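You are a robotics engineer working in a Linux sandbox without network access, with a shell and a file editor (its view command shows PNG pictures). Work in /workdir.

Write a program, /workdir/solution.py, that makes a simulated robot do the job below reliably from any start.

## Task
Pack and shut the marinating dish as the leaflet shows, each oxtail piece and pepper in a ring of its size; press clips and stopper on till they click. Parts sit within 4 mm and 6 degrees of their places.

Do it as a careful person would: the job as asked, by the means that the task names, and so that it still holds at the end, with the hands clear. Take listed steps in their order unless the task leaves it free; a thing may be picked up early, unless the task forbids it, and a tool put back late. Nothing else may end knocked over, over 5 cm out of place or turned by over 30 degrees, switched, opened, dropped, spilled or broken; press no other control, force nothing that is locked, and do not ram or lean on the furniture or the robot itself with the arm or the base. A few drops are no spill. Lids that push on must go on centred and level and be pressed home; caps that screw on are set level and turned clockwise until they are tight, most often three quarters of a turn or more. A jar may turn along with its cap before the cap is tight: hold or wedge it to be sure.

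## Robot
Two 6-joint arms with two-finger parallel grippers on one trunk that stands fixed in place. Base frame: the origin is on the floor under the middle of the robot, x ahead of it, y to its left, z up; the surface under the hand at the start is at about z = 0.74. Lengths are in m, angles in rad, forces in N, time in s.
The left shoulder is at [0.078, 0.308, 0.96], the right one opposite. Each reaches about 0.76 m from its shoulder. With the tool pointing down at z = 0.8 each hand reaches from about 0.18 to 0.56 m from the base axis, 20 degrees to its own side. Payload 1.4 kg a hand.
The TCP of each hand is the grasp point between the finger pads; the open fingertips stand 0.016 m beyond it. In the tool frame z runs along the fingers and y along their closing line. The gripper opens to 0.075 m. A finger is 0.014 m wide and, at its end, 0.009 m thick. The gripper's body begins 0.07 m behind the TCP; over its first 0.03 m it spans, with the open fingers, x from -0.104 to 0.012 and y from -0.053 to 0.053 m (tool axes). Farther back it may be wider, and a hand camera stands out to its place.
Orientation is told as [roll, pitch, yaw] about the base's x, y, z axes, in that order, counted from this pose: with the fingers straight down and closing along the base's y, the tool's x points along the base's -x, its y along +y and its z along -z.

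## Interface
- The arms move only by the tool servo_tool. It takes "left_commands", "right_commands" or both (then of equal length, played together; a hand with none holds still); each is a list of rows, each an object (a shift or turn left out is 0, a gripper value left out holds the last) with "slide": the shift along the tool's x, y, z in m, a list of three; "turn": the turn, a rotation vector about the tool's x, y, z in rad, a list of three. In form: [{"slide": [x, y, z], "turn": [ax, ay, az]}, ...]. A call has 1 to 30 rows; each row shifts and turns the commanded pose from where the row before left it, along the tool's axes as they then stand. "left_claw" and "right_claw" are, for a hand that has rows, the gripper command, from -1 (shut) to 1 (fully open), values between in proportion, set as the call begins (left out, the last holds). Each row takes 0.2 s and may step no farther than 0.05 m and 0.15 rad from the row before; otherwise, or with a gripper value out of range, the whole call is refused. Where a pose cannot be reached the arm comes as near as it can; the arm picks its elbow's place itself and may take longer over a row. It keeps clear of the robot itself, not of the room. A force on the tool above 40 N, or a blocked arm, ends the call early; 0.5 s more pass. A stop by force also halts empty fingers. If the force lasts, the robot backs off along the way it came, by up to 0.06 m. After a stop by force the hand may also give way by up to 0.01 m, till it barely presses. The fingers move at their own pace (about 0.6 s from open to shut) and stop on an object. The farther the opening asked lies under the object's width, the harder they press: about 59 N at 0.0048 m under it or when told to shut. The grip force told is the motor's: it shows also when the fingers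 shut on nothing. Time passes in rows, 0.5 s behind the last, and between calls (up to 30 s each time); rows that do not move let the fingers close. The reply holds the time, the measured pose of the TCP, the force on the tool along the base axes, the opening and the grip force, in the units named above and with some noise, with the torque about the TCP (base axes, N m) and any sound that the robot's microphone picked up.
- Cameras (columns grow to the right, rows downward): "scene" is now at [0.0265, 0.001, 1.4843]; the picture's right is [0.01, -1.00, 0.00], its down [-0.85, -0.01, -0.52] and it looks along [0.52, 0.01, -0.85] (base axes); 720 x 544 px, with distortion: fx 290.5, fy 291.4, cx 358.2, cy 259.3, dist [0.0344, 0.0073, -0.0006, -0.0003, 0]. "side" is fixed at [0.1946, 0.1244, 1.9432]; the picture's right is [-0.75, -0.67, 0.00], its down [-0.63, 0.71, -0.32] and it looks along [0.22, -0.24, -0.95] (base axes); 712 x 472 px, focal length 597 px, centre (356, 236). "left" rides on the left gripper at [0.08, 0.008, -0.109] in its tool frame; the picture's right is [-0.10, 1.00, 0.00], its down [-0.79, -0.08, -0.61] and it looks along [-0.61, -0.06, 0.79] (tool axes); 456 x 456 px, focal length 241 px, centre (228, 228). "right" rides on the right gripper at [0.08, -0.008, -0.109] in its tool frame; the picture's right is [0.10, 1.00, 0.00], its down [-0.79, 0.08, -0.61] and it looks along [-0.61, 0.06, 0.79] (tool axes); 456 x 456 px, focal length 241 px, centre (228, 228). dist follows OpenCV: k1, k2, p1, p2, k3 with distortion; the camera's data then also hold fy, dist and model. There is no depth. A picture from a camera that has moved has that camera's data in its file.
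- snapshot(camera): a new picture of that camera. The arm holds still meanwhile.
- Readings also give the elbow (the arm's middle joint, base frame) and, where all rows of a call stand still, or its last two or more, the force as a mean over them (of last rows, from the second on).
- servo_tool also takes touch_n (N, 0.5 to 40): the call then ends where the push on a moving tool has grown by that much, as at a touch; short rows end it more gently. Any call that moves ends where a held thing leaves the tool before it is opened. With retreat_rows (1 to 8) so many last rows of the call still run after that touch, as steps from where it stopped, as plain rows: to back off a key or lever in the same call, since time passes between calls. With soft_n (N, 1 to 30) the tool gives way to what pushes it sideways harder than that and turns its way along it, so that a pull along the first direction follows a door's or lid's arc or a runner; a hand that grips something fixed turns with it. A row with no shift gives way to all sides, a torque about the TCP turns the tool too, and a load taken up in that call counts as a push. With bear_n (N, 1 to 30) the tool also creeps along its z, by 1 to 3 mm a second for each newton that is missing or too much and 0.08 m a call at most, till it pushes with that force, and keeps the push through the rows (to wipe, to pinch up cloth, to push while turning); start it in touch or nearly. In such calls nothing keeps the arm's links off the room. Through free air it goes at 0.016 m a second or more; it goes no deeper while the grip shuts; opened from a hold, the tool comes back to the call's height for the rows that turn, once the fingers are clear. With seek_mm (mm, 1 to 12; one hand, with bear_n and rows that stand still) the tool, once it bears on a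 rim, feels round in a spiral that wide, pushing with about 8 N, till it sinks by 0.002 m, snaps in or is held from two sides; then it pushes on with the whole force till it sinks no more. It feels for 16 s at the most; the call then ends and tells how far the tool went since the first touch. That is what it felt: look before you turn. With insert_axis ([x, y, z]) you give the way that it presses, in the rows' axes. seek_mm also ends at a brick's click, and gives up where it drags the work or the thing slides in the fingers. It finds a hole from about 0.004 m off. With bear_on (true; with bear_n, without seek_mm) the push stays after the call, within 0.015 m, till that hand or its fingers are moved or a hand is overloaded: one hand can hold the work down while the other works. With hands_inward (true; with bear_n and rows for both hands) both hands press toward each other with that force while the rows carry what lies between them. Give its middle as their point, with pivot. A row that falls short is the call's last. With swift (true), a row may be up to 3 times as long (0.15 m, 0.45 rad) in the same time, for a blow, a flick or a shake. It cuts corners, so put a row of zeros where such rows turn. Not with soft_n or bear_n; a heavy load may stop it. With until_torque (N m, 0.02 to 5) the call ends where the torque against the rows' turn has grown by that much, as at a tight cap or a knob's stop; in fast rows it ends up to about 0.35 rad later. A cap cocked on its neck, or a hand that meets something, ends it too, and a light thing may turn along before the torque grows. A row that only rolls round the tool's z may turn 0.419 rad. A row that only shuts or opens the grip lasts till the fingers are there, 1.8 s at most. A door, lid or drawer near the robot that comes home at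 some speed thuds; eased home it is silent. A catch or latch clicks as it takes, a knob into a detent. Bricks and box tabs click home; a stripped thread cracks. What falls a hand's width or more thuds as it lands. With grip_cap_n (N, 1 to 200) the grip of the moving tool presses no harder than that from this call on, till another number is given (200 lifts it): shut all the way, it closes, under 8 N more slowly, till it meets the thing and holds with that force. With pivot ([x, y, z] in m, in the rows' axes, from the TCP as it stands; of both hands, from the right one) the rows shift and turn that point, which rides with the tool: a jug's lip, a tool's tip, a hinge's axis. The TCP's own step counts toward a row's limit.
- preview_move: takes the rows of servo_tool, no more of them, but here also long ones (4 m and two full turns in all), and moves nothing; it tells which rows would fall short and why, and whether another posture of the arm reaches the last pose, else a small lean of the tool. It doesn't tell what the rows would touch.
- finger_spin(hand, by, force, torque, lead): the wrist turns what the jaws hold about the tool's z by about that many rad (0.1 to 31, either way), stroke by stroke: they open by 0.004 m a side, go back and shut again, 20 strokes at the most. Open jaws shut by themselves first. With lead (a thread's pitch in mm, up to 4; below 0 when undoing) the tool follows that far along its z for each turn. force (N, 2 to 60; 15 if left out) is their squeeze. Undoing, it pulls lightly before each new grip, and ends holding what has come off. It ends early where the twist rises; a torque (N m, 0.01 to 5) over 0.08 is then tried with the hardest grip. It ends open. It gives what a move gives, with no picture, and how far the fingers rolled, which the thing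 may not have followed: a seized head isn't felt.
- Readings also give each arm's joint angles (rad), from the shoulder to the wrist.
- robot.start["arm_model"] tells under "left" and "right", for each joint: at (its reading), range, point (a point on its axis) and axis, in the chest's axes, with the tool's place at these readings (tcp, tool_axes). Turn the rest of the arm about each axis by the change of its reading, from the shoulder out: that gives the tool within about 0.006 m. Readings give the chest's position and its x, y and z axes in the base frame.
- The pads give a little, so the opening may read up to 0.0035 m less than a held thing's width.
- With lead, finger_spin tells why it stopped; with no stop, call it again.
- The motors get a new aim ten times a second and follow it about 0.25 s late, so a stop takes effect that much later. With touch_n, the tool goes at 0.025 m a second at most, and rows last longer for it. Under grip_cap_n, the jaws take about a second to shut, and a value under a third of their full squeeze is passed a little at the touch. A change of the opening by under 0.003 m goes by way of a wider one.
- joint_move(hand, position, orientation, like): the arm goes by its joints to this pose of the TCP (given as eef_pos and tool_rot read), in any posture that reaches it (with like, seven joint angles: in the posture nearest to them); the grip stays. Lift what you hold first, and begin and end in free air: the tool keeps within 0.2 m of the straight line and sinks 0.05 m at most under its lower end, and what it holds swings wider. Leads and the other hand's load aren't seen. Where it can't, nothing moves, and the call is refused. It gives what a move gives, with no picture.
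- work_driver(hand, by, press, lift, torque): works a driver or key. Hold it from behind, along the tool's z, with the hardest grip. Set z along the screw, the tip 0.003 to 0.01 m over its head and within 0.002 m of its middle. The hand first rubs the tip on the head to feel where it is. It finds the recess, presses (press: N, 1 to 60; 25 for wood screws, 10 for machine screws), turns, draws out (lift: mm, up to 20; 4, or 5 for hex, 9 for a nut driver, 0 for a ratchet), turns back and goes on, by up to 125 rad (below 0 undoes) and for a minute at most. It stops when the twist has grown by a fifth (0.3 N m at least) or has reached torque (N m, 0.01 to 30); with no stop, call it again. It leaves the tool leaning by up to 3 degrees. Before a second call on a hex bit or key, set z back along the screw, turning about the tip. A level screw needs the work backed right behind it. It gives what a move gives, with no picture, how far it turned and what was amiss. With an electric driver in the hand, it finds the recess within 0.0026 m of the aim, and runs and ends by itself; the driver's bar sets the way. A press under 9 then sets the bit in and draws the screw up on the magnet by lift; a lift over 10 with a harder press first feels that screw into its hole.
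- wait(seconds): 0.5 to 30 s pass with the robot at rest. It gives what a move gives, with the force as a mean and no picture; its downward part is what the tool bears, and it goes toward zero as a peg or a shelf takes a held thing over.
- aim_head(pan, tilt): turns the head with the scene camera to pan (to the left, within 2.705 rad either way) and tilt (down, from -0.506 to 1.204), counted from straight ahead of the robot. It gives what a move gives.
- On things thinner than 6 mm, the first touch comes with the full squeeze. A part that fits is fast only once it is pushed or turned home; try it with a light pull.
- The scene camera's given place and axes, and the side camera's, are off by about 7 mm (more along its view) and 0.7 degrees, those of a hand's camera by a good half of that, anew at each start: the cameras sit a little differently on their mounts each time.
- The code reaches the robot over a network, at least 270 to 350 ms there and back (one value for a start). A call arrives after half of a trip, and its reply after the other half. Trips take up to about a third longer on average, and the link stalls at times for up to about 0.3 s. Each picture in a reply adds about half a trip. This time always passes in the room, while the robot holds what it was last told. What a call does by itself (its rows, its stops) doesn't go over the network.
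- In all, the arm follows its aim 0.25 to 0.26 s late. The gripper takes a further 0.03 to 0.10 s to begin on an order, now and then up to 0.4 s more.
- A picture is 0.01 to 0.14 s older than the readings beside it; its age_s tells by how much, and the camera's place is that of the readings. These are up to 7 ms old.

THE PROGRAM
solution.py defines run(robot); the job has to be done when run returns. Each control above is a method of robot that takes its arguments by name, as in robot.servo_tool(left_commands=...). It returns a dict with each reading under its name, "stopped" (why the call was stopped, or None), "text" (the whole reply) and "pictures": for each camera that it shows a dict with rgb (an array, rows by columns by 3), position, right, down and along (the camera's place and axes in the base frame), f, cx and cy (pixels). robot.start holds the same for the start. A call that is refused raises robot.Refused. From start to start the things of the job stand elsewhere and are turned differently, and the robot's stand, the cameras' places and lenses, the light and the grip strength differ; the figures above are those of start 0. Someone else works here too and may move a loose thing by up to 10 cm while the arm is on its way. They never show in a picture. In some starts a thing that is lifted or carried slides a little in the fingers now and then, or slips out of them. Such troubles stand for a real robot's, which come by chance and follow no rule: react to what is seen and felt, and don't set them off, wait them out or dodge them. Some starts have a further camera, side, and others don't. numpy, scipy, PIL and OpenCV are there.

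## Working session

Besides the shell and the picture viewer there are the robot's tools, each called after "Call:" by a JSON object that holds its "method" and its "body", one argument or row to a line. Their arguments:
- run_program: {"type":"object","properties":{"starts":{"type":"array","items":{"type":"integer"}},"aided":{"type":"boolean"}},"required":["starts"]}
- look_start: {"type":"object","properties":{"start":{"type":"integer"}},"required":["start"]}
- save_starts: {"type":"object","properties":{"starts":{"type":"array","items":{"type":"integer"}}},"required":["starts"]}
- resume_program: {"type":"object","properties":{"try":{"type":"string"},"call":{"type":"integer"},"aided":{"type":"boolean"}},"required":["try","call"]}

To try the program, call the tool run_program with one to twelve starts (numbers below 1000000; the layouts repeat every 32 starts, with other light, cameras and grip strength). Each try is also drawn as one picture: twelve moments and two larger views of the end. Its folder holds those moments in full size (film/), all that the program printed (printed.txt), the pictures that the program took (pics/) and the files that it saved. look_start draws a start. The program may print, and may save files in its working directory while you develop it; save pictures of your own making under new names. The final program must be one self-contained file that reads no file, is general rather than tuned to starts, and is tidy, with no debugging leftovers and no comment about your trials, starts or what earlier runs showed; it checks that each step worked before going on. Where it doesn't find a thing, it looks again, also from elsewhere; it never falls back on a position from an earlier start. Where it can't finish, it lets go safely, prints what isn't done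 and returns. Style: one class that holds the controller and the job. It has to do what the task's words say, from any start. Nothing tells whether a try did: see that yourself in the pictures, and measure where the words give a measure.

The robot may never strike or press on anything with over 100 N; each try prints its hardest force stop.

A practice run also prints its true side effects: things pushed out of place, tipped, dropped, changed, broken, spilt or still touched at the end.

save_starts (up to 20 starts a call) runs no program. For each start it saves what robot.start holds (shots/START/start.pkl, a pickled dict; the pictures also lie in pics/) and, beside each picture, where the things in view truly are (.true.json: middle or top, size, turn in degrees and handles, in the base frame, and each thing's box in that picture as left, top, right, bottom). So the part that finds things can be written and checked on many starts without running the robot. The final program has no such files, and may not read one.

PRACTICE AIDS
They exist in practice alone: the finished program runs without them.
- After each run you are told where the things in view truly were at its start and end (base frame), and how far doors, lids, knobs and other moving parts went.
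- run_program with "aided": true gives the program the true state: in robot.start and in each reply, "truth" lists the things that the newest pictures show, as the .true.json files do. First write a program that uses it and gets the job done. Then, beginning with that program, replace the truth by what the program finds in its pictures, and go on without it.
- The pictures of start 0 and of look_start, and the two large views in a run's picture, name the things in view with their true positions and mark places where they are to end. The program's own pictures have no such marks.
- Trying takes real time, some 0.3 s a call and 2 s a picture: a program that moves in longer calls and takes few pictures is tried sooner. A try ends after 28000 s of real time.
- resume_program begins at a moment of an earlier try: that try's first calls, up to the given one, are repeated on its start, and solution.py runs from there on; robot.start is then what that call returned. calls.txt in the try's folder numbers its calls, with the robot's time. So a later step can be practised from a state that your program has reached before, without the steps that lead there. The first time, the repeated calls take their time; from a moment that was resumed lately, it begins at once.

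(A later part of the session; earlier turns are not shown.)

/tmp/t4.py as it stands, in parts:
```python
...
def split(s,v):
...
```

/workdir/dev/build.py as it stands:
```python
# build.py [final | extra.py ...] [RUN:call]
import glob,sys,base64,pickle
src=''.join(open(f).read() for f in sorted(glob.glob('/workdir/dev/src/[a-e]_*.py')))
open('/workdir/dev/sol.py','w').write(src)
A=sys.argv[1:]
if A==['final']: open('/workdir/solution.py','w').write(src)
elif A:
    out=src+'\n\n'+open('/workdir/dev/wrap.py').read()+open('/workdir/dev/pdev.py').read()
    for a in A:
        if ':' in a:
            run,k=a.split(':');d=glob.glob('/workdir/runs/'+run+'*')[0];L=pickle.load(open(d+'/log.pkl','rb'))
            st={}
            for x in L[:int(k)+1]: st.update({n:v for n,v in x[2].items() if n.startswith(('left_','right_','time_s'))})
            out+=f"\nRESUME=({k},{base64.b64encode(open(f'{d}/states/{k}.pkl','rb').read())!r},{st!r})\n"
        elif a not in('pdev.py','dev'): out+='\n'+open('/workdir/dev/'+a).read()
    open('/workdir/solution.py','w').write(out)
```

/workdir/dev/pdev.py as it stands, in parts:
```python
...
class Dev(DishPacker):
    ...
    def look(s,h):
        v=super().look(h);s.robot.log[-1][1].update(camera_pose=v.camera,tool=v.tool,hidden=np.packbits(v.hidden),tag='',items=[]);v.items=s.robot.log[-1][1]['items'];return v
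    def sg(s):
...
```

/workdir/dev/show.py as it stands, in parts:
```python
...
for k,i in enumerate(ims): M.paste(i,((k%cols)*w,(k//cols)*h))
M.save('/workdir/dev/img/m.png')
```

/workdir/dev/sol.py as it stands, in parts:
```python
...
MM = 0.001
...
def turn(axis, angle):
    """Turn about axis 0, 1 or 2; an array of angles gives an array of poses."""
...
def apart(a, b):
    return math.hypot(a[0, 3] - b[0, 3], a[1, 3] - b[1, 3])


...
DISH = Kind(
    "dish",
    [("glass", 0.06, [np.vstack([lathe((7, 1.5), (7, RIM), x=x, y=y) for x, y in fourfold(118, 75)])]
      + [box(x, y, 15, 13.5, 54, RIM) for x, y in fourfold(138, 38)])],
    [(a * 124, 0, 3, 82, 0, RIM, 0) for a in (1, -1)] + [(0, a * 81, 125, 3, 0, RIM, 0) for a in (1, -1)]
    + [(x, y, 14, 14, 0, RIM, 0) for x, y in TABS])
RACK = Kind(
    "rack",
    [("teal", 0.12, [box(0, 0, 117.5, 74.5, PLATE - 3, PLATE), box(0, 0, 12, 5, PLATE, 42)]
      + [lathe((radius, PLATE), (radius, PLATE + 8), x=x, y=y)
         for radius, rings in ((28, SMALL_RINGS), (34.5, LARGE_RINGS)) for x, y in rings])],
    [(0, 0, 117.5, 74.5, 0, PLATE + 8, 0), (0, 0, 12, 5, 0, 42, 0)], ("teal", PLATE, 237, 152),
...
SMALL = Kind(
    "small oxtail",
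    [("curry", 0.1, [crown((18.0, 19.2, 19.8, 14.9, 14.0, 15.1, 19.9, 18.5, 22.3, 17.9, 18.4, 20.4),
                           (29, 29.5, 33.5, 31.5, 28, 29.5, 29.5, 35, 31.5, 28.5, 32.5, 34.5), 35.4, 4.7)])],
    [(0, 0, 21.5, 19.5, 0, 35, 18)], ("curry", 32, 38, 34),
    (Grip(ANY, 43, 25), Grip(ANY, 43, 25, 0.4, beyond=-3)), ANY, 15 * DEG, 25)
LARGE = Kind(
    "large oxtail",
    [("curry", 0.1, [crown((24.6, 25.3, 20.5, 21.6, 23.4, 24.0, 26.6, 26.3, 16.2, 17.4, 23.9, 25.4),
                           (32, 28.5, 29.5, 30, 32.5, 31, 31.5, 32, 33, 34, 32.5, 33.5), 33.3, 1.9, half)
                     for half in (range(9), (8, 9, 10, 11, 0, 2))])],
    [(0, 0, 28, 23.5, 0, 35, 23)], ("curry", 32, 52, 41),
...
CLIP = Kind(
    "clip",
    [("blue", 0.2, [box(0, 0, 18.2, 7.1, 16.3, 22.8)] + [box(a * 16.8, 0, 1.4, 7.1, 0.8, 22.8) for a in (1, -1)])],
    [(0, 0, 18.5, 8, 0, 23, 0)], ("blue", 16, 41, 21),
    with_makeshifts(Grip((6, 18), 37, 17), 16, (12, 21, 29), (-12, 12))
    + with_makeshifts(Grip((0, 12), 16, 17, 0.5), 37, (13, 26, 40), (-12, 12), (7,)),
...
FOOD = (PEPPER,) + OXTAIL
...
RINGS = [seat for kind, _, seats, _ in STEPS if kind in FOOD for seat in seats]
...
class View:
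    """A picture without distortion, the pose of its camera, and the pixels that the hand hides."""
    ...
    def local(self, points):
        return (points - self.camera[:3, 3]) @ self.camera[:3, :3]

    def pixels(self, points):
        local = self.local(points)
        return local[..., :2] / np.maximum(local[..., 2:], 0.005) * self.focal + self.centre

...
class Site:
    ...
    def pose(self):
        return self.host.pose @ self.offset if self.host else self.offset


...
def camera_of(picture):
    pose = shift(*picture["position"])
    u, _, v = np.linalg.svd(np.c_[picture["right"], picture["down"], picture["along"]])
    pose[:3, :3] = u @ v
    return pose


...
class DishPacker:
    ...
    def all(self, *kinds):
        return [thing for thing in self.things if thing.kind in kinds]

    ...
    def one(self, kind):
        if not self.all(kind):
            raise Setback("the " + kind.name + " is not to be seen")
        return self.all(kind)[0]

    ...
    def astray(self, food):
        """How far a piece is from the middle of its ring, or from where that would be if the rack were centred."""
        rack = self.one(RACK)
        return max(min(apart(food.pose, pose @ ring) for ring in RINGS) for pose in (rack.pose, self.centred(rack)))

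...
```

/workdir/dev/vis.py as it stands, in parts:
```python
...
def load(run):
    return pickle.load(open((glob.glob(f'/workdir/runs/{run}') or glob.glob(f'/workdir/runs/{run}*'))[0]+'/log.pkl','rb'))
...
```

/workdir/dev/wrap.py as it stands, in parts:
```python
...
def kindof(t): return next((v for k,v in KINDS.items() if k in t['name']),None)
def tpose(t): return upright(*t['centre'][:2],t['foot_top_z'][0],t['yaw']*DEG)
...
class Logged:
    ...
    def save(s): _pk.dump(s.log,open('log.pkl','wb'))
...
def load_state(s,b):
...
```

```bash
cd /workdir/dev; cat src/d_survey.py
```

```text
    # ------------------------------------------------------------ knowing where things are

    def all(self, *kinds):
        return [thing for thing in self.things if thing.kind in kinds]

    def loose(self, *kinds):
        return [thing for thing in self.all(*kinds) if not thing.seat]

    def one(self, kind):
        if not self.all(kind):
            raise Setback("the " + kind.name + " is not to be seen")
        return self.all(kind)[0]

    def stand(self, thing, pose):
        """Note a thing's new pose; what is seated on it goes along."""
        for other in self.things:
            if other.seat and other.seat.host is thing:
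                self.stand(other, pose @ np.linalg.solve(thing.pose, other.pose))
        thing.pose = upright(*pose[:3, 3], heading(pose))

    def update(self, thing, pose):
        """Note a thing's new place on its level; what it is seated on goes along too."""
        pose = upright(*pose[:2, 3], thing.pose[2, 3], heading(pose))
        if thing.seat:
            self.update(thing.seat.host, pose @ np.linalg.solve(thing.pose, thing.seat.host.pose))
        else:
            self.stand(thing, pose)

    def grounds(self, kind):
        """What a thing of this kind may stand on, highest first: (pose, half length, half width)."""
        out = [(lid.pose @ shift(z=LID_TOP * MM), 0.125, 0.082) for lid in self.all(LID) if kind not in FLAT]
        for dish in self.all(DISH):
            if kind in (LID, RACK):
                out.append((dish.pose @ shift(z=(RIM - 4) * MM), 0.125, 0.082))
            elif kind is not TRAY:
                out.append((dish.pose @ shift(z=(FLOOR + PLATE) * MM), 0.121, 0.078))
        return out + [(tray.pose @ shift(z=0.004), 0.115, 0.072) for tray in self.all(TRAY) if kind is not TRAY]

    def doubts(self, kinds, pose):
        """How often a thing of these kinds was looked for in vain near this pose."""
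        return sum(ghost.kind in kinds and apart(ghost.pose, pose) < 0.03 for ghost in self.ghosts)

    def footings(self, view, kind, pose):
        """The poses that a thing may have which looks as if it had this pose on the table, the likeliest first."""
        lift = np.array([0, 0, kind.patch[1] * MM])
        pixel, poses = view.pixels(pose[:3, 3] + lift), []
        for ground, *half in self.grounds(kind):
            point = view.on_level(pixel, ground[2, 3] + lift[2]) - lift
            if (np.abs(apply(np.linalg.inv(ground), point)[:2]) < half).all():
                poses.append(upright(*point, heading(pose)))
                if kind is RACK and self.in_dish(poses[-1]) and abs(math.sin(heading(pose) - heading(ground))) < 0.15:
                    poses[-1] = self.one(DISH).pose @ shift(z=FLOOR * MM)
        return poses + [pose]

    def spot(self, view, kinds):
        """The loose things of these kinds that the picture shows, best first; those that are known stay as they are."""
        kind, height, found = kinds[-1], kinds[-1].patch[1] * MM, []
        for unlike, size, pose in patches(kind, view, TABLE):
            if kinds == OXTAIL:
                unlike = min(unlike, max(0.3, unlike - 0.35))
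            if unlike > 0.6 or not -0.8 < pose[1, 3] < 0.58:
                continue
            pixel = view.pixels(pose[:3, 3] + (0, 0, height))
            same = [thing for thing in self.all(*kinds)
                    if apart(shift(*view.on_level(pixel, thing.pose[2, 3] + height)), thing.pose) < 0.024]
            if same:
                found.append((0.0, same[0]))
                continue
            pose = min(self.footings(view, kind, pose), key=lambda pose: self.doubts(kinds, pose))
            if kind in (LID, TRAY):
                turns = np.arange(0, 180, 3) if kind is LID else np.arange(-9, 10, 3)
                sight = fit(kind, view, search(kind, view, pose, 0.009, turns * DEG, 0.003), LEVEL, (3, 2))
                pose, unlike = sight.pose, unlike + 1 - sight.contrast
                if kind is LID and sight.contrast < 0.25:
                    continue
            far = sum(max(0.0, apart(pose, dish.pose) - 0.45) for dish in self.all(DISH))
            found.append((unlike + 3 * far + 0.25 * self.doubts(kinds, pose), Thing(kind, pose, size)))
        return [thing for _, thing in sorted(found, key=lambda entry: entry[0]) if not thing.seat]

    def restock(self, view, kinds, everywhere=True):
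        """Bring the list of loose things of these kinds up to date; the head sees nearly all of the table."""
        wanted = sum(COUNT[kind] for kind in kinds) - len(self.all(*kinds)) + len(self.loose(*kinds))
        if wanted:
            old, seen = self.loose(*kinds), self.spot(view, kinds)
            moved = [thing for thing in seen if everywhere and any(apart(thing.pose, was.pose) < 0.2 for was in old)]
            kept = list(dict.fromkeys(moved + old + seen))[:wanted]
            self.things = [thing for thing in self.things if thing not in old] + kept
            self.rank_oxtail()

    def rank_oxtail(self):
        """Of the pieces whose size no hand has seen from close by, the smallest are taken for the small ones."""
        small = COUNT[SMALL] - sum(not thing.size for thing in self.all(SMALL))
        for rank, thing in enumerate(sorted((t for t in self.all(*OXTAIL) if t.size), key=lambda t: t.size)):
            thing.kind = SMALL if rank < small else LARGE

    def find_dish(self, view):
        clear = view.hidden.copy()
        for thing in self.loose(LID, TRAY):
            if thing.pose[2, 3] < TABLE + 0.03:
                view.hide(apply(thing.pose, thing.hull()))
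        known = self.all(DISH)
        if known:
            guess = search(DISH, view, known[0].pose, 0.16, np.arange(-40, 41, 5) * DEG, 0.008)
        else:
            guess = search(DISH, view, upright(0.42, -0.1, TABLE), 0.32, np.arange(0, 180, 7.5) * DEG, 0.012)
        guess = search(DISH, view, guess, 0.012, np.arange(-6, 7, 2) * DEG, 0.002)
        sight = fit(DISH, view, guess, LEVEL, (3, 2))
        view.hidden = clear
        if sight.support < 0.5:
            return
        if not known:
            self.things.append(Thing(DISH, sight.pose))
        elif apart(sight.pose, known[0].pose) > 0.014 or abs(between(known[0].pose, sight.pose)[5]) > 4 * DEG:
            self.update(known[0], sight.pose)

    def hide_leaflets(self, view):
        for block in self.leaflets:
            face = apply(block.pose, [(-0.05, y, z) for y in (-0.215, 0.215) for z in (-0.15, 0.15)])
            if view.local(face)[:, 2].min() > 0.02:
                view.hide(face)

    def survey(self):
        """Park both arms and see with the head's camera where everything is."""
        for hand in SIDE:
            self.park(hand)
        if first := not self.all(DISH):
            self.gazes += 1
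            self.call("aim_head", **GAZES[self.gazes % len(GAZES)])
        picture = self.call("snapshot", camera="scene")["pictures"]["scene"]
        view = View(picture, camera_of(picture))
        if not self.leaflets:
            board, half = turn(1, 31 * DEG) @ shift(0.05, 0, 0.15), np.array([0.05, 0.21, 0.15])
            self.leaflets = [Block(shift(*foot) @ board, half) for foot in leaflet_feet(view)]
        self.hide_leaflets(view)
        if not first:
            self.find_dish(view)
        for kind in (TRAY, RACK, LID):
            self.restock(view, (kind,))
        if first:
            self.find_dish(view)
        for kinds in ((PEPPER,), OXTAIL, (CLIP,), (STOPPER,)):
            self.restock(view, kinds)
        if self.things:
            span = np.vstack([apply(thing.pose, thing.hull()) for thing in self.things])[:, 1]
            self.flanks = [Block(shift(0.6, y, TABLE), np.array([0.42, 0.3, 0.11]))
                           for y in (max(span.max(), 0.3) + 0.42, min(span.min(), -0.5) - 0.42)]
        return view

    def scan(self, kinds):
        """Go over the table with the hands' cameras till all things of these kinds are found."""
        def missing():
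            return len(self.all(*kinds)) < sum(COUNT[kind] for kind in kinds)

        if missing():
            self.survey()
        for x, y in ((x, y) for x in (0.19, 0.4, 0.6) for y in (-0.28, -0.08, -0.48, 0.12, 0.32)):
            hand = "right" if y < 0 else "left"
            if missing() and self.arms[hand].calibrated:
                self.park(OTHER[hand])
                try:
                    view = self.go_and_look(hand, box(x / MM, y / MM, 60, 110, TABLE / MM, TABLE / MM))
                except Setback:
                    continue
                self.hide_leaflets(view)
                self.restock(view, kinds, everywhere=False)

    def in_dish(self, pose):
        return any((np.abs(between(dish.pose, pose)[:2]) < (0.125, 0.082)).all() for dish in self.all(DISH))

    def on_rim(self, thing):
        return thing.kind is RACK and self.in_dish(thing.pose) and thing.pose[2, 3] > TABLE + 0.04

    def in_a_hand(self, thing):
        return any(arm.holds is thing for arm in self.arms.values())

    def covered(self):
        return any(self.in_dish(lid.pose) or self.in_a_hand(lid) for lid in self.all(LID))

    def screened(self, cameras, point):
        """Whether the covered dish stands between these cameras and a point beside it."""
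        body = Block(self.one(DISH).pose @ shift(z=0.032), np.array([0.125, 0.082, 0.032]))
        rays = point + np.multiply.outer(np.linspace(0, 1, 25), cameras[..., :3, 3] - point)
        return (body.distance(rays) < 0).any(0) * (self.covered() and body.distance(point) > 0)

    def seen_by_food(self, thing):
        return thing.kind is DISH and self.covered() and any(food.seat for food in self.all(*FOOD))

    def guise(self, thing, alone=False):
        """How the thing looks now: behind glass the rack is known by its rings, and joined parts are seen as one."""
        parts = [(thing, thing.kind.layers)]
        for rack in self.all(RACK):
            if rack.seat and thing.kind in (RACK, DISH) and not alone:
                parts = [(rack, [RING_WALLS]), (self.one(DISH), DISH.layers)]
            elif thing is rack and self.in_dish(rack.pose) and not self.on_rim(rack):
                parts = [(rack, [RING_WALLS])]
        if self.seen_by_food(thing):
            parts = [(food, [(colour, 0.2 * least, solids) for colour, least, solids in food.kind.layers])
                     for food in self.all(*FOOD) if food.seat]
            parts.insert(0, (thing, DISH.layers))
        if thing.kind is LID and thing.seat:
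            parts += [(self.one(DISH), DISH.layers)] + [(clip, CLIP.layers) for clip in self.all(CLIP) if clip.seat]
        layers, holes = {}, None
        for part, shown in parts:
            place = np.linalg.solve(thing.pose, part.pose)
            for colour, least, solids in shown:
                key = colour, 0.05 if colour == "glass" else least
                layers.setdefault(key, []).extend(apply(place, solid) for solid in solids)
            holes = holes if part.kind.holes is None else apply(place, part.kind.holes)
        return replace(thing.kind, layers=[(*key, solids) for key, solids in layers.items()], holes=holes)

    def unobstructed(self, view, thing):
        """The picture without the pixels where other things are in front of this one."""
        view = copy.copy(view)
        view.hidden = view.hidden.copy()
        for arm in self.arms.values():
            if arm.holds not in (None, thing) and arm.holds.kind is not LID:
                view.hide(apply(view.tool @ arm.in_hand, arm.holds.hull()))
        for rack in self.all(RACK) if thing.kind is DISH else ():
            if self.on_rim(rack) and not self.in_a_hand(rack):
                view.hide(apply(rack.pose, rack.hull() * 1.12))
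        for food in self.all(*FOOD) if thing.kind in (RACK, DISH) and not self.seen_by_food(thing) else ():
            if food.seat:
                view.hide(apply(food.pose, food.hull()))
        return view

    def locate(self, view, thing, span=0.024, free=False):
        """The thing's pose in a hand's picture, or None if it is not within about that span of where it should be."""
        kind, looks, view = thing.kind, self.guise(thing), self.unobstructed(view, thing)
        if kind in FLAT:
            spread = [0.01, 0.01, 0.012, 0.1, 0.1, 0.1] if free else [0.01, 0.01, 0.002, 0.01, 0.01, span * 4]
        else:
            spread = [0.01, 0.01, 0.001, 0.005, 0.005, 0.3 if kind.swing else 1e-4]
        yaws = np.linspace(-1, 1, 7 if kind.swing else 1) * kind.swing * (min(span / 0.024, 1) if kind in FLAT else 1)
        guesses = [search(looks, view, thing.pose, span, YAWS if kind in OXTAIL else yaws, min(0.003, span / 3))]
        if kind in OXTAIL:
            guesses = [search(looks, view, guesses[0] @ turn(2, yaw), 0.008, yaws[1::2], 0.002) for yaw in YAWS[::2]]
        reaches = (3, 2, 2) if span < 0.005 else (6, 5, 3, 2, 2) if kind in FLAT else (5, 3, 2)
        sights = [fit(looks, view, guess, spread, reaches) for guess in guesses]
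        habit = 0.0 if thing.size else 0.02         # a heading that was seen before is slightly preferred
        sight = max(sights, key=lambda s: s.contrast + habit * math.cos(heading(s.pose) - heading(thing.pose)))
        if kind in (RACK, DISH) and self.one(RACK).seat and not self.covered():     # the rack has some play in the dish
            looks = self.guise(thing, alone=True)
            level = upright(*sight.pose[:2, 3], thing.pose[2, 3], heading(sight.pose))
            start = search(looks, view, level, 0.006, np.arange(-1, 2) * DEG, 0.0015)
            alone = fit(looks, view, level, [0.01, 0.01, 0.0015, 0.005, 0.005, 0.05], (4, 3, 2, 2), start)
            sight = alone if alone.is_clear(kind, spread) else sight
        return sight.pose if sight.is_clear(kind, spread) else None

    def look_closely(self, view, thing, span=0.024):
        """Bring a loose thing's pose up to date from a hand's picture, and tell the size of oxtail by its curry."""
        for _, size, pose in patches(LARGE, view, thing.pose[2, 3]) if thing.size and thing.kind in OXTAIL else ():
            whole = view.shows(view.pixels(apply(pose, lathe((size / 2 / MM + 5, 32))))).all()
            if thing.size and whole and size > 0.025 and apart(pose, thing.pose) < 0.028:
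                small = size < 0.0395 and len(self.all(SMALL)) - len(self.loose(SMALL)) < COUNT[SMALL]
                thing.kind, thing.pose, thing.size = SMALL if small else LARGE, pose, 0.0
                self.rank_oxtail()
        pose = self.locate(view, thing, span)
        if pose is not None:
            self.update(thing, pose)
        return pose
```

```bash
cd /workdir/dev; sed -n 241,492p src/e_job.py
```

```text
    def sidestep(self, hand, goal, without):
        """The goal, shifted a little to the side on which the hand has most room."""
        poses = np.array([shift(math.cos(yaw) * 0.0018, math.sin(yaw) * 0.0018) @ goal for yaw in YAWS])
        return poses[self.room(hand, poses, self.gap(hand), without).argmax()]

    def close_on(self, carry, goal, gap, in_hand):
        """Sink to the goal, where the thing has the given pose in the tool's frame, and shut the fingers."""
        hand, thing, arm = carry.hand, carry.thing, self.arms[carry.hand]
        self.lower(hand, goal, (0.036,), gap=gap)
        aim, free, height = goal, self.lag(hand), self.lower(hand, goal, (0.013, 0))
        for _ in range(3):
            if height > 0.003 and (arm.aim - self.reading(hand))[2, 3] > -0.006:        # held up by friction alone
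                height = self.lower(hand, aim, (0,))
            elif height > 0.005:
                self.lower(hand, aim, (height + 0.009,), end_lag=free)
                aim = self.sidestep(hand, aim, [thing])
                height = self.lower(hand, aim, (height + 0.004, 0))
        if height > 0.006:
            raise Setback("the hand does not get down to the " + thing.kind.name)
        self.drive(hand, [], 3, gap=0, grip_cap_n=18 if thing.kind is CLIP and carry.grip.plain else thing.kind.force)
        if not 0.6 * carry.grip.width < self.gap(hand) / MM < carry.grip.width + carry.grip.spare - 2:
            raise Setback("the fingers have not got the " + thing.kind.name, thing)
        arm.holds, arm.held_gap, arm.askew = thing, self.gap(hand), abs(carry.grip.skew)
        x, _, z = between(self.tool(hand), goal)[:3]
        arm.in_hand = arm.as_taken = shift(x, 0, z) @ in_hand

    def held(self, hand):
        return self.tool(hand) @ self.arms[hand].in_hand

    def slipped(self, hand):
        return self.gap(hand) < self.arms[hand].held_gap - 0.0075

    def pinching(self, hand):
        return self.gap(hand) > 0.003 and self.state[hand + "_finger_force"] > 5

    def risen(self, hand, tool, height):
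        """The tool's pose that much higher, leaning back a little if the arm would else be stretched out."""
        leans, pivot = np.arange(4) * 2 * DEG, upright(*tool[:3, 3], self.arms[hand].swing)
        poses = shift(z=height) @ pivot @ turn(1, -leans) @ np.linalg.inv(pivot) @ tool
        return poses[(self.strain(hand, poses, 0.0) + leans / DEG).argmin()]

    def lift(self, hand, height):
        if not self.straight(hand, self.risen(hand, self.tool(hand), height)):
            raise Setback("the " + hand + " hand does not come up")

    def check_hold(self, hand, view, resting=False):
        """See how the held thing lies in the fingers now; False if the picture does not tell."""
        arm = self.arms[hand]
        thing, kind = arm.holds, arm.holds.kind
        if self.slipped(hand):
            raise Setback("the " + kind.name + " has slipped")
        guess = view.tool @ arm.in_hand
        along = np.kron(np.eye(2), guess[:3, :3].T @ view.tool[:3, :3])
        tips = 0.05 if kind in FLAT else 0.005
        across, twist = (0.0025, 0.15) if kind in OXTAIL else (0.0012, 0.025 if kind in FLAT else 0.006)
        twist = max(twist, arm.askew / 2)
        spread = along @ np.diag([0.004, across, 0.002, tips / 3, tips, 0])
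        spread = spread @ spread.T + np.diag([0, 0, 0, 1e-8, 1e-8, twist ** 2])
        looks, view = self.guise(thing), self.unobstructed(view, thing)
        start = search(looks, view, guess, 0.008, np.linspace(-2, 2, 21 if arm.askew else 5) * twist, 0.002)
        sight = fit(looks, view, guess, spread, (6, 5, 3, 2, 2), start)
        if sight.support < 0.4:
            return False
        if kind not in FLAT:        # the picture tells the bearing; the distance follows from how the thing was taken
            top = 0, 0, kind.patch[1] * MM
            middle, expected = apply(sight.pose, top), apply(view.tool @ arm.as_taken, top)
            ray = (middle - view.camera[:3, 3]) / np.linalg.norm(middle - view.camera[:3, 3])
            slide = np.linalg.norm(np.cross(ray, expected - middle))
            weight = ray / np.square((0.0025, 0.0025, 0.0012) if resting else (0.0012, 0.0012, 0.001 + slide))
            sight.pose = shift(*ray * (weight @ (expected - middle)) / (weight @ ray)) @ sight.pose
        arm.in_hand = np.linalg.solve(view.tool, sight.pose)
        arm.as_taken = arm.in_hand if resting else arm.as_taken
        return True

    def take_aim(self, carry, span=0.024, floor=None):
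        """The tool's pose that has the held thing on its site, by sight; at the z of floor it was felt to rest."""
        hand, host, arm = carry.hand, carry.site.host, self.arms[carry.hand]
        view = self.look(hand)
        seen, site = self.check_hold(hand, view), carry.site.pose()
        if host and carry.thing.kind is not RACK:       # the rack hides the dish, which was looked at before
            pose = self.locate(view, host, span)
            if pose is not None and apart(pose @ carry.site.offset, site) < span + 0.002:
                self.update(host, pose)
                site = shift(*(pose @ carry.site.offset - carry.site.pose())[:3, 3]) @ carry.site.pose()
            elif span > 0.01:           # from close by, a poor picture only leaves the last estimate as it is
                raise Setback("the " + host.kind.name + " is not where it was seen")
        if floor is not None and seen and carry.thing.kind in FOOD:
            held = view.tool @ arm.in_hand
            ray = apply(held, (0, 0, carry.thing.kind.patch[1] * MM)) - view.camera[:3, 3]
            sunk = (site - held + view.tool)[2, 3] - floor
            arm.in_hand = arm.as_taken = np.linalg.solve(view.tool, shift(*ray * sunk / ray[2]) @ held)
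        return self.placing(carry, site, view.tool)

    def placing(self, carry, site, tool):
        """The tool's pose that has the held thing on the site; if any heading will do, it is that of the given one."""
        arm, kind = self.arms[carry.hand], carry.thing.kind
        goal = site @ turn(2, carry.spin) @ np.linalg.inv(arm.in_hand)
        if kind.turns == ANY or arm.askew and (kind is CLIP or not np.isfinite(self.strain(carry.hand, goal, 0.6))):
            return shift(*(site - tool @ arm.in_hand)[:3, 3]) @ tool
        return goal

    def release(self, hand):
        """Open the fingers and rise; return the pose in which the tool let go."""
        arm, tool = self.arms[hand], self.tool(hand)
        arm.holds = None
        self.drive(hand, [], 3, gap=arm.held_gap + RELEASE)
        self.straight(hand, self.risen(hand, tool, self.rise(tool @ arm.in_hand)), end_lag=0)
        return tool

    def bring(self, carry):
        """Lift the thing and carry it to over its site; return the tool's pose that has it on the site."""
        hand, site, grip = carry.hand, carry.site.pose(), carry.grip.plain or carry.grip
        self.lift(hand, self.rise(carry.thing.pose) + 0.005)
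        if carry.grip.skew and carry.thing.kind is RACK:
            self.check_hold(hand, self.look(hand))
        goal = self.placing(carry, site, site @ turn(2, carry.spin) @ grip.tool(carry.facing, carry.tilt))
        self.travel(hand, shift(z=self.rise(site) + 0.004) @ goal)
        return self.take_aim(carry)

    def drag(self, carry):
        """Slide the dish by the held thing, with no more force than it takes, then ease off."""
        hand, dish = carry.hand, self.one(DISH)
        start, lag, force = self.tool(hand), self.lag(hand), 5
        goal = carry.slide @ np.linalg.inv(dish.pose) @ start
        while apart(before := self.tool(hand), goal) > 0.005 and force < 28:
            way = (goal - before)[:3, 3] * (1, 1, 0)
            q = self.joints(hand, shift(*-way) @ goal)
            aim = q + lag + give(hand, q) @ way * force / np.linalg.norm(way)
            self.lead(hand, [aim])
            force += 2 if apart(self.tool(hand), goal) > apart(before, goal) - 0.002 else 0
        self.glide(hand, [self.tool(hand)], end_lag=lag)
        moved = self.tool(hand) @ np.linalg.inv(start) @ dish.pose
        self.slid = self.slid @ np.linalg.solve(dish.pose, upright(*moved[:2, 3], dish.pose[2, 3], heading(moved)))
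        self.update(dish, moved)
        if not any(clip.seat for clip in self.all(CLIP)):
            carry.thing.seat = None

    def settle(self, carry):
        """Set a thing down in the middle of its seat; only while it rests does a picture tell how far off it is."""
        hand, thing = carry.hand, carry.thing
        goal, start, caught = self.take_aim(carry, 0.006), 0.011, 0
        while (height := self.touch_down(hand, goal, start)) > 0.0055:      # caught on the ring's wall or on the rim
            if (caught := caught + 1) > 3:
                raise Setback("the " + thing.kind.name + " does not go down")
            on_wall = height < (0.013 if self.room(hand, goal[None], self.gap(hand), [thing])[0] > 0.004 else 0.0095)
            goal = self.take_aim(carry, 0.004, goal[2, 3] + height - WALL if on_wall else None)
            start = self.height(hand, goal) + 0.001
            for _ in range(0 if on_wall else min(caught, 2)):
                goal = self.sidestep(hand, goal, [thing])
        floor = goal[2, 3] + height
        for leeway in (0.0013, 0.0017, 0.0022):     # an early stop may be friction, so it counts by half
            miss = (self.take_aim(carry, 0.004, floor - max(height, 0) / 2) - self.tool(hand))[:2, 3]
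            if np.linalg.norm(miss) < leeway + 0.0007 * caught:
                return
            miss *= min(1, 0.004 / np.linalg.norm(miss))
            goal = shift(*miss, floor - self.tool(hand)[2, 3]) @ self.tool(hand)
            if height > 0.0025:     # it may rest on the ring's wall, and would drag the rack along
                sunk = self.touch_down(hand, goal, 0.005)
                floor, height = floor + sunk, height + sunk
            else:
                self.home_in(hand, shift(z=CLEAR) @ goal, self.lag(hand))

    def insert(self, carry, goal):
        """Lead the rack or the lid past the dish's rim; where it catches, the torque tells on which side."""
        hand, depth, lid = carry.hand, carry.site.depth, carry.thing.kind is LID
        through = -0.004 if lid else depth - 0.016
        way, hint, untried = None, np.zeros(3), [carry.site.pose()[:3, :2] @ way for way in AROUND]
        for sway in (0, 0, 3, 3, 5, 5):
            self.lower(hand, goal, (depth + 0.024,))
            if way is not None:
                goal = shift(*way * (0.0015 if lid else 0.003)) @ self.take_aim(carry, 0.006)
            self.lower(hand, goal, (depth + 0.012,))
            lag, free = self.lag(hand), self.state[hand + "_torque"]
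            self.touch_down(hand, shift(z=through + 0.012) @ goal, depth - through - 0.008)
            height = self.lower(hand, goal, (through,))
            x, y, _ = np.subtract(self.state[hand + "_torque"], free)
            if height > through + 0.008 and sway:
                self.push(hand, goal, lag, 3, sway)
                height = self.lower(hand, goal, (through,))
            if height < through + 0.008:
                break
            hint += np.array([y, -x, 0]) / (math.hypot(x, y) + 0.05)
            way = untried.pop(np.argmax(untried @ hint / np.linalg.norm(untried, axis=1)))
        if lid:
            self.push(hand, goal, lag, 3, 2)
            self.push(hand, goal, lag, 12)
        elif (height > through + 0.008 or self.lower(hand, goal, (0.026, 0.021)) > 0.033
              or all(self.touch_down(hand, goal) > 0.013 for _ in range(2))):
            raise Setback("the rack does not go in")

    def clicked(self):
        return self.heard.rfind("snap") > self.heard.rfind("pop")

    def click(self, carry, goal):
        """Lead a clip or the stopper in by sight, and press till it clicks."""
        hand, depth, self.heard = carry.hand, carry.site.depth, ""

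        def aim(nudge):
            return shift(*carry.site.pose()[:3, :2] @ nudge) @ self.take_aim(carry, 0.004)

        def is_in(least):       # a stopper that is held a little askew clicks only once it is let go and pressed
            return self.clicked() or carry.thing.kind is STOPPER and self.height(hand, goal) < least

        for nudge in NUDGES:
            self.lower(hand, goal, (depth + 0.015, depth + 0.006))
            goal = aim(nudge)
            if apart(goal, self.tool(hand)) > 0.0015:
                self.lower(hand, goal, (depth + 0.003,))
            free = self.lag(hand)
            leaning = free + give(hand, self.joints(hand, goal)) @ (0, 0, -2.5)
            if self.lower(hand, goal, (depth - 0.008,)) < depth - 0.003 and not self.clicked():
                goal = aim(nudge)
                self.lower(hand, goal, (-0.003,))
                for force, sway in ((2, 0), (1, 2), (1, 3.5), (10, 0)):
                    if not is_in(0.002):
                        self.push(hand, goal, leaning, force, sway)
            if is_in(0.004):
                carry.thing.seat = carry.site
                return self.glide(hand, [self.tool(hand)], end_lag=leaning)
            self.straight(hand, shift(z=depth + 0.022) @ goal, 0.01, end_lag=free)
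        raise Setback("the " + carry.thing.kind.name + " does not go in")

    def press(self, hand, thing, tool):
        """Press a clip or the stopper home with the shut fingertips, the hand turned as in the given pose."""
        top = thing.pose[:3, 3] + (0, 0, thing.hull()[:, 2].max())
        goal = shift(*top - apply(tool, (np.clip(-40 * tool[2, 0], -7, 7) * MM, 0, 16 * MM))) @ tool
        self.heard = ""
        self.travel(hand, shift(z=0.03) @ goal)
        self.drive(hand, [], 4, gap=0, grip_cap_n=30)
        self.lower(hand, goal, (0.016, 0.007))
        free = self.lag(hand)
        self.lower(hand, goal, (-0.003,))
        for force, sway in ((6, 0), (14, 0), (8, 2), (22, 0)):
            if not self.clicked():
                self.push(hand, goal, free, force, sway)
        self.straight(hand, shift(z=HOVER) @ goal, end_lag=0)

    def put(self, carry):
        hand, site, kind = carry.hand, carry.site, carry.thing.kind
        if carry.slide is not None:
            self.drag(carry)
        elif kind in FOOD + (RACK,) and self.nearly_on(carry.thing, site):
            self.lift(hand, 0.018)
            self.settle(carry)
        elif not site.final:
            self.touch_down(hand, self.bring(carry))
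        elif kind in FOOD:
            self.lower(hand, self.bring(carry), (site.depth + 0.005, 0.017))
            self.settle(carry)
        else:
            (self.insert if kind in FLAT else self.click)(carry, self.bring(carry))
        self.stand(carry.thing, site.pose() @ turn(2, heading(self.held(hand)) - heading(site.pose())))
```

```bash
cd /workdir; for r in runs/044_* runs/050_*; do echo -n "$r "; grep INSPECTED $r/notes.txt | tail -1 | cut -d' ' -f4- | cut -c1-170; done; grep -c CORRECT runs/050_*/notes.txt | tr '\n' ' '
```

```text
runs/044_start110 INSPECTED True est [0.1 0.4 0.0] rack[-0.0 0.0 0.0] la2.2/2.2 la1.0/1.0 la1.7/1.7 la0.6/0.6 sm0.5/0.5 sm1.0/1.0 sc1.3/1.3 sc1.3/1.3
runs/044_start112 INSPECTED True est [-1.0 0.0 0.0] rack[1.1 0.9 0.0] la2.0/0.9 la0.8/1.7 la2.2/1.5 la1.7/1.6 sm1.3/0.1 sm0.1/1.3 sc1.2/2.6 sc1.8/0.5
runs/044_start114 INSPECTED True est [0.9 -0.9 0.2] rack[-0.1 1.0 0.0] la1.6/1.6 la2.8/2.1 la0.8/0.3 la1.7/1.2 sm1.1/1.4 sm1.1/1.5 sc0.5/0.5 sc1.8/1.0
runs/044_start115 INSPECTED True est [-0.1 -1.2 0.2] rack[-1.0 1.0 -0.0] la2.7/1.7 la2.7/2.6 la1.4/0.7 la0.8/2.2 sm1.2/2.5 sm2.1/1.8 sc1.6/2.0 sc2.0/2.1
runs/044_start116 INSPECTED True est [-0.5 -0.3 0.3] rack[-0.1 1.0 1.0] la0.1/0.6 la2.3/1.8 la2.3/0.7 la0.1/0.9 sm0.3/1.4 sm0.3/1.5 sc1.5/1.2 sc1.5/1.7
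runs/044_start117 INSPECTED True est [0.1 -1.1 0.4] rack[0.0 2.0 0.0] la2.2/1.0 la1.0/3.0 la1.4/1.4 la3.0/1.0 sm0.0/2.0 sm1.0/1.0 sc1.4/1.4 sc2.2/1.0
runs/044_start119 INSPECTED True est [-1.6 1.5 -0.1] rack[1.1 -1.9 -0.0] la2.3/4.1 la2.4/3.2 la2.1/3.1 la0.1/2.1 sm0.7/2.1 sm2.0/4.0 sc2.2/3.9 sc1.0/2.1
runs/044_start120 INSPECTED True est [0.4 -1.0 0.4] rack[-0.9 1.1 1.0] la0.8/1.2 la1.8/0.8 la1.7/2.8 la1.6/1.7 sm0.8/1.9 sm1.6/3.6 sc0.2/1.2 sc2.3/2.7
runs/044_start121 INSPECTED True est [-0.4 -1.0 -0.1] rack[-0.0 1.0 0.0] la1.8/1.0 la2.7/1.9 la2.7/1.7 la2.4/1.5 sm0.2/1.0 sm1.0/0.2 sc1.9/2.8 sc0.4/1.4
runs/044_start122 INSPECTED True est [-0.5 -1.1 -0.2] rack[1.0 1.0 0.0] la1.0/2.2 la2.0/1.4 la1.4/2.0 la3.2/2.0 sm2.2/1.0 sm1.4/0.0 sc1.0/2.2 sc1.0/1.0
runs/044_start123 INSPECTED True est [0.8 0.8 0.2] rack[-1.0 0.0 0.0] la2.0/2.2 la1.0/0.0 la1.0/1.4 la0.0/1.0 sm0.0/1.0 sm1.0/2.0 sc1.0/1.4 sc1.4/2.2
runs/044_start127 INSPECTED True est [0.6 -0.3 -0.0] rack[-0.0 0.0 0.0] la0.7/0.7 la2.2/2.2 la1.5/1.5 la1.4/1.4 sm1.5/1.5 sm1.5/1.5 sc0.3/0.3 sc1.0/1.0
runs/050_start133 INSPECTED True est [0.5 -0.8 0.4] rack[0.0 1.0 0.0] la2.2/1.4 la1.4/2.2 la2.2/1.4 sm1.4/1.0 sm1.4/1.0 sc2.2/1.4 sc2.2/2.0
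runs/050_start134 INSPECTED True est [-0.8 0.7 0.1] rack[1.0 0.0 0.0] la1.0/1.4 la1.0/1.4 la1.4/1.0 la2.0/1.0 sm1.4/1.0 sm1.4/1.0 sc1.0/1.4 sc1.0/2.0
runs/050_start140 INSPECTED True est [-0.6 0.0 -0.1] rack[1.0 1.0 0.0] la2.0/1.4 la1.0/2.2 la2.2/2.2 la1.4/0.0 sm1.0/1.0 sm1.0/1.0 sc2.0/1.4 sc1.0/2.2
runs/050_start148 INSPECTED True est [-0.7 -1.0 0.2] rack[0.9 1.1 1.0] la2.3/0.9 la0.1/0.3 la2.0/0.7 la2.3/1.7 sm1.2/2.2 sm0.3/1.1 sc1.1/2.6 sc1.1/0.5
runs/050_start152 INSPECTED True est [0.1 -1.4 0.3] rack[0.1 2.0 0.0] la0.8/1.2 la2.5/0.7 la1.2/2.9 la1.7/0.6 sm0.1/1.9 sm1.4/3.2 sc0.5/1.5 sc1.2/2.7
runs/050_start153 INSPECTED True est [0.1 1.0 0.3] rack[-1.0 -1.0 1.0] la1.4/1.0 la1.0/1.4 la1.0/0.7 la2.2/1.4 sm2.2/0.2 sm1.0/2.0 sc1.0/1.2 sc2.0/1.1
runs/050_start154 INSPECTED True est [0.5 0.2 -0.8] rack[-1.0 0.0 -1.0] la2.3/1.0 la1.7/1.0 la2.4/1.0 la2.4/2.2 sm2.0/1.0 sm1.8/2.0 sc1.2/0.0 sc2.1/3.0
runs/050_start155 INSPECTED True est [-0.5 -1.0 -0.2] rack[0.0 1.0 0.0] la1.4/1.0 la1.0/0.0 la1.4/1.0 la3.2/2.2 sm1.0/2.0 sm1.0/1.4 sc2.2/3.2 sc2.0/1.0
runs/050_start156 INSPECTED True est [0.6 0.2 -179.9] rack[-0.9 1.1 0.0] la1.1/1.1 la2.8/1.4 la2.3/2.3 la2.2/3.0 sm1.7/2.1 sm0.7/1.0 sc1.5/2.1 sc1.1/1.1
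runs/050_start157 INSPECTED True est [-0.5 -0.6 -0.3] rack[0.0 1.0 -0.0] la1.7/2.1 la1.4/1.5 la2.3/3.1 la2.3/1.8 sm1.3/0.8 sm0.2/1.0 sc2.6/3.3 sc2.1/2.0
runs/050_start158 INSPECTED True est [-1.1 0.5 0.1] rack[1.2 0.7 0.0] la2.8/2.0 la2.9/1.5 la1.2/1.1 la1.7/0.8 sm1.5/0.6 sm1.7/1.6 sc1.0/1.7 sc1.0/1.8
runs/050_start172 INSPECTED True est [-0.5 -0.8 0.7] rack[1.0 0.0 0.0] la1.0/1.4 la3.0/2.0 la1.4/1.0 la1.0/0.0 sm1.0/0.0 sm1.0/1.4 sc2.2/2.8 sc2.2/1.4
runs/050_start133/notes.txt:3 runs/050_start134/notes.txt:1 runs/050_start140/notes.txt:2 runs/050_start148/notes.txt:2 runs/050_start152/notes.txt:0 runs/050_start153/notes.txt:2 runs/050_start154/notes.txt:2 runs/050_start155/notes.txt:1 runs/050_start156/notes.txt:4 runs/050_start157/notes.txt:2 runs/050_start158/notes.txt:2 runs/050_start172/notes.txt:0 
```

```bash
cd /workdir/dev; python build.py >/dev/null; cat > /tmp/bias.py <<'E'
exec(open('sol.py').read());exec(open('wrap.py').read())
import glob,re,pickle
class S(DishPacker):
    def __init__(s): pass
def tp(t):
    P=tpose(t);return P@turn(2,math.pi/2) if kindof(t) in (CLIP,LARGE,SMALL) else P
rows=[];RR=[]
for d in sorted(glob.glob('/workdir/runs/04[34]_*')+glob.glob('/workdir/runs/050_*')):
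    N=open(d+'/notes.txt').read().split('\n')
    k=[int(l.split()[0]) for l in N if ' PLAN lid' in l]
    if not k: continue
    st=sorted(int(f.split('/')[-1][:-4]) for f in glob.glob(d+'/states/*.pkl'))
    k=max(x for x in st if x<=k[0]);s=S()
    try: load_state(s,open(f'{d}/states/{k}.pkl','rb').read())
    except Exception as e: print(d,e);continue
    L=pickle.load(open(d+'/log.pkl','rb'));T={}
    for x in L[:k+1]:
        if x[2].get('truth') and x[2].get('pictures'): T=x[2]['truth']
    def true(kind,pose):
        c=[t for t in T if kindof(t) is kind];return tp(min(c,key=lambda t:apart(tp(t),pose)))
    try:
        D,R=true(DISH,s.one(DISH).pose),true(RACK,s.one(RACK).pose)
    except ValueError: continue
    e=(s.one(RACK).pose-s.one(DISH).pose)[:2,3]/MM;t=(R-D)[:2,3]/MM;RR.append(np.r_[e,t])
    for f in s.all(*FOOD):
        F=true(f.kind,f.pose);ring=min((s.one(RACK).pose@r for r in RINGS),key=lambda p:apart(p,f.pose))
        rows.append([FOOD.index(f.kind),*((f.pose-s.one(RACK).pose)[:2,3]-(F-R)[:2,3])/MM,*((f.pose-s.one(DISH).pose)[:2,3]-(F-D)[:2,3])/MM,*(f.pose-ring)[:2,3]/MM,s.astray(f)/MM,f.tries])
rows=np.array(rows);RR=np.array(RR);np.save('/tmp/rows.npy',rows)
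print(len(RR),'rack est mean',RR[:,:2].mean(0),'true mean',RR[:,2:].mean(0),'err sd',(RR[:,:2]-RR[:,2:]).std(0),'true sd',RR[:,2:].std(0))
for k in range(3):
    r=rows[rows[:,0]==k];print(FOOD[k].name,len(r),'vs rack mean',r[:,1:3].mean(0),'sd',r[:,1:3].std(0),'vs dish mean',r[:,3:5].mean(0),'sd',r[:,3:5].std(0),'off',r[:,5:7].mean(0),r[:,5:7].std(0),'astray',np.percentile(r[:,7],[50,75,90,100]),'tries',r[:,8].mean())
E
PYTHONPATH=.:$PYTHONPATH python /tmp/bias.py
```

```text
30 rack est mean [ 0.274 -0.201] true mean [ 0.633 -0.1  ] err sd [0.452 0.486] true sd [0.657 0.746]
pepper 60 vs rack mean [0.23  0.046] sd [0.544 0.656] vs dish mean [-0.13  -0.054] sd [0.653 0.727] off [0.363 0.163] [0.758 0.726] astray [1.422 1.756 2.446 3.244] tries 1.05
small oxtail 60 vs rack mean [0.033 0.085] sd [0.493 0.428] vs dish mean [-0.326 -0.016] sd [0.592 0.524] off [0.133 0.352] [0.735 0.788] astray [1.314 1.721 2.172 2.559] tries 1.15
large oxtail 120 vs rack mean [0.312 0.07 ] sd [0.648 0.65 ] vs dish mean [-0.048 -0.03 ] sd [0.723 0.698] off [-0.38   0.095] [0.998 0.889] astray [1.433 1.869 2.349 2.774] tries 1.225
```

```bash
cd /workdir/dev; cat > /tmp/top.py <<'E'
exec(open('sol.py').read());exec(open('wrap.py').read())
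import pickle,glob
d='/workdir/runs/050_start133';L=pickle.load(open(d+'/log.pkl','rb'))
tiles=[]
for k,(n,kw,r) in enumerate(L[:420]):
    if k<219 or not r.get('pictures'): continue
    for cam,p in r['pictures'].items():
        for t in r.get('truth') or []:
            if 'oxtail' in t['name'] and t['tilt']>20:
                b=t.get('box') or t.get('picture_box');
                if k==222: print(t)
                if cam=='scene' and k>223: continue
                im=cv2.imdecode(p['rgb'],1)
                C=kw.get('camera_pose')
                if C is None: C=camera_of(dict(p))
                v=View(dict(p,rgb=im),C);c=v.pixels(np.array(t['centre'])+(0.008,0,0));s=int(0.05*v.focal/v.local(np.array(t['centre']))[2])
                if not(0<c[0]<im.shape[1] and 0<c[1]<im.shape[0]): continue
                crop=cv2.resize(cv2.getRectSubPix(v.rgb,(2*s,2*s),tuple(c)),(300,300),interpolation=cv2.INTER_CUBIC)
                cv2.putText(crop,f'{k} {cam}',(3,15),0,.5,(0,0,255));tiles.append(crop[...,::-1]);print(k,cam,C[:3,3].round(3))
tiles=tiles[:8];tiles+=[tiles[0]*0]*(8-len(tiles))
cv2.imwrite('img/m.png',np.vstack([np.hstack(tiles[:4]),np.hstack(tiles[4:])]))
E
PYTHONPATH=.:$PYTHONPATH python /tmp/top.py; grep -nE "^(TILTS|HOVER|RELEASE|PARK|EASY|LEVEL)" src/*.py; grep -E "PLAN|!!|SETBACK" ../runs/038_start94/notes.txt | cut -c1-130 | sed -n 1,30p
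```

```text
{'name': 'large curried oxtail piece', 'centre': [0.311, 0.247, 0.768], 'size': [0.047, 0.056, 0.035], 'yaw': -158.0, 'tilt': 87, 'foot_top_z': [0.733, 0.802]}
222 scene [ 0.028 -0.009  1.486]
235 left [0.196 0.127 0.994]
237 left [0.194 0.324 0.992]
263 left [0.308 0.25  0.944]
268 left [0.309 0.247 0.898]
329 left [0.195 0.125 0.993]
331 left [0.196 0.322 0.994]
379 left [ 0.324 -0.018  0.98 ]
393 left [0.194 0.126 0.994]
395 left [0.196 0.323 0.992]
src/c_robot.py:82:TILTS = np.array([-30, -22, -15, -8, 0, 8, 16, 23, 30, 36, 42, 48, 54]) * DEG
src/c_robot.py:84:EASY = 6.0          # a carry that costs more is weighed against two easier ones
src/c_robot.py:90:LEVEL = [0.01, 0.01, 1e-4, 1e-4, 1e-4, 0.1]     # how far a thing that lies flat may be from a guess at its pose
src/c_robot.py:93:HOVER = 0.045
src/c_robot.py:94:RELEASE = 0.011     # by how much the jaws open to let go
22 58s SETBACK the rack was moved while the left hand looked at it
41 113s PLAN rack [593.4 261.2 740.0] left REST [272.9 -143.0 800.0] cost 2.3 w24 face 270 tilt 23 spin 285   cpu 3.8
65 188s   !!  stopped in row 5 (left hand): the held thing left the tool; the commanded pose is now the measured one
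65 188s PLAN rack [265.8 -142.4 800.0] right seat [273.6 -171.3 746.0] cost 0.1 w10 face 0 tilt 0 spin 0   cpu 0.2
83 243s PLAN rack [308.9 -87.6 796.0] right seat [273.6 -171.3 746.0] cost 0.1 w10 face 180 tilt 0 spin 180   cpu 0.2
122 345s PLAN pepper [481.1 62.0 740.0] left seat [269.1 -137.0 753.0] cost 3.4 w31 face 45 tilt 8 spin 300   cpu 0.2
155 437s PLAN pepper [407.9 80.2 740.0] right seat [288.6 -204.4 753.0] cost 2.3 w31 face 330 tilt 0 spin 75   cpu 0.1
180 498s PLAN small oxtail [297.9 70.8 744.0] right seat [322.3 -158.3 753.0] cost 3.9 w43 face 225 tilt 8 spin 225   cpu 0.7
210 574s   !!  stopped in row 10 (right hand): the held thing left the tool; the commanded pose is now the measured one
216 589s SETBACK the small oxtail has slipped out
222 605s PLAN small oxtail [223.1 146.2 744.0] right seat [239.4 -180.9 753.0] cost 3.8 w43 face 150 tilt 8 spin 300   cpu 0.4
245 662s SETBACK the small oxtail has slipped out
250 679s   !! thud, thud 
288 774s PLAN small oxtail [333.6 -155.5 753.0] right seat [323.2 -158.5 753.0] cost 45.5 w43 face 195 tilt 48 spin 255   cpu 0.3
293 788s SETBACK the small oxtail is not where it was seen
331 885s PLAN small oxtail [333.7 -155.1 753.0] right seat [323.2 -158.5 753.0] cost 36.6 w43 face 210 tilt 42 spin 240   cpu 0.3
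336 900s SETBACK the small oxtail is not where it was seen
374 998s PLAN small oxtail [333.7 -155.1 753.0] right seat [323.2 -158.5 753.0] cost 29.8 w43 face 210 tilt 36 spin 240   cpu 0.7
454 1211s PLAN small oxtail [183.0 323.9 740.0] left REST [388.0 12.0 740.0] cost 6.9 w43 face 285 tilt -22 spin 135   cpu 4.2
495 1327s PLAN small oxtail [368.1 328.0 740.0] left REST [388.0 12.0 740.0] cost 5.3 w43 face 165 tilt 0 spin 240   cpu 4.0
534 1439s SETBACK a small oxtail is not to be seen
574 1546s PLAN small oxtail [183.0 323.9 740.0] left REST [388.0 12.0 740.0] cost 6.9 w43 face 285 tilt -22 spin 135   cpu 3.6
613 1653s PLAN small oxtail [293.0 146.0 744.0] right seat [234.8 -181.5 753.0] cost 5.6 w43 face 90 tilt 8 spin 15   cpu 0.2
655 1771s PLAN small oxtail [226.1 69.6 744.0] right seat [234.8 -181.5 753.0] cost 6.0 w43 face 180 tilt 8 spin 285   cpu 0.2
```

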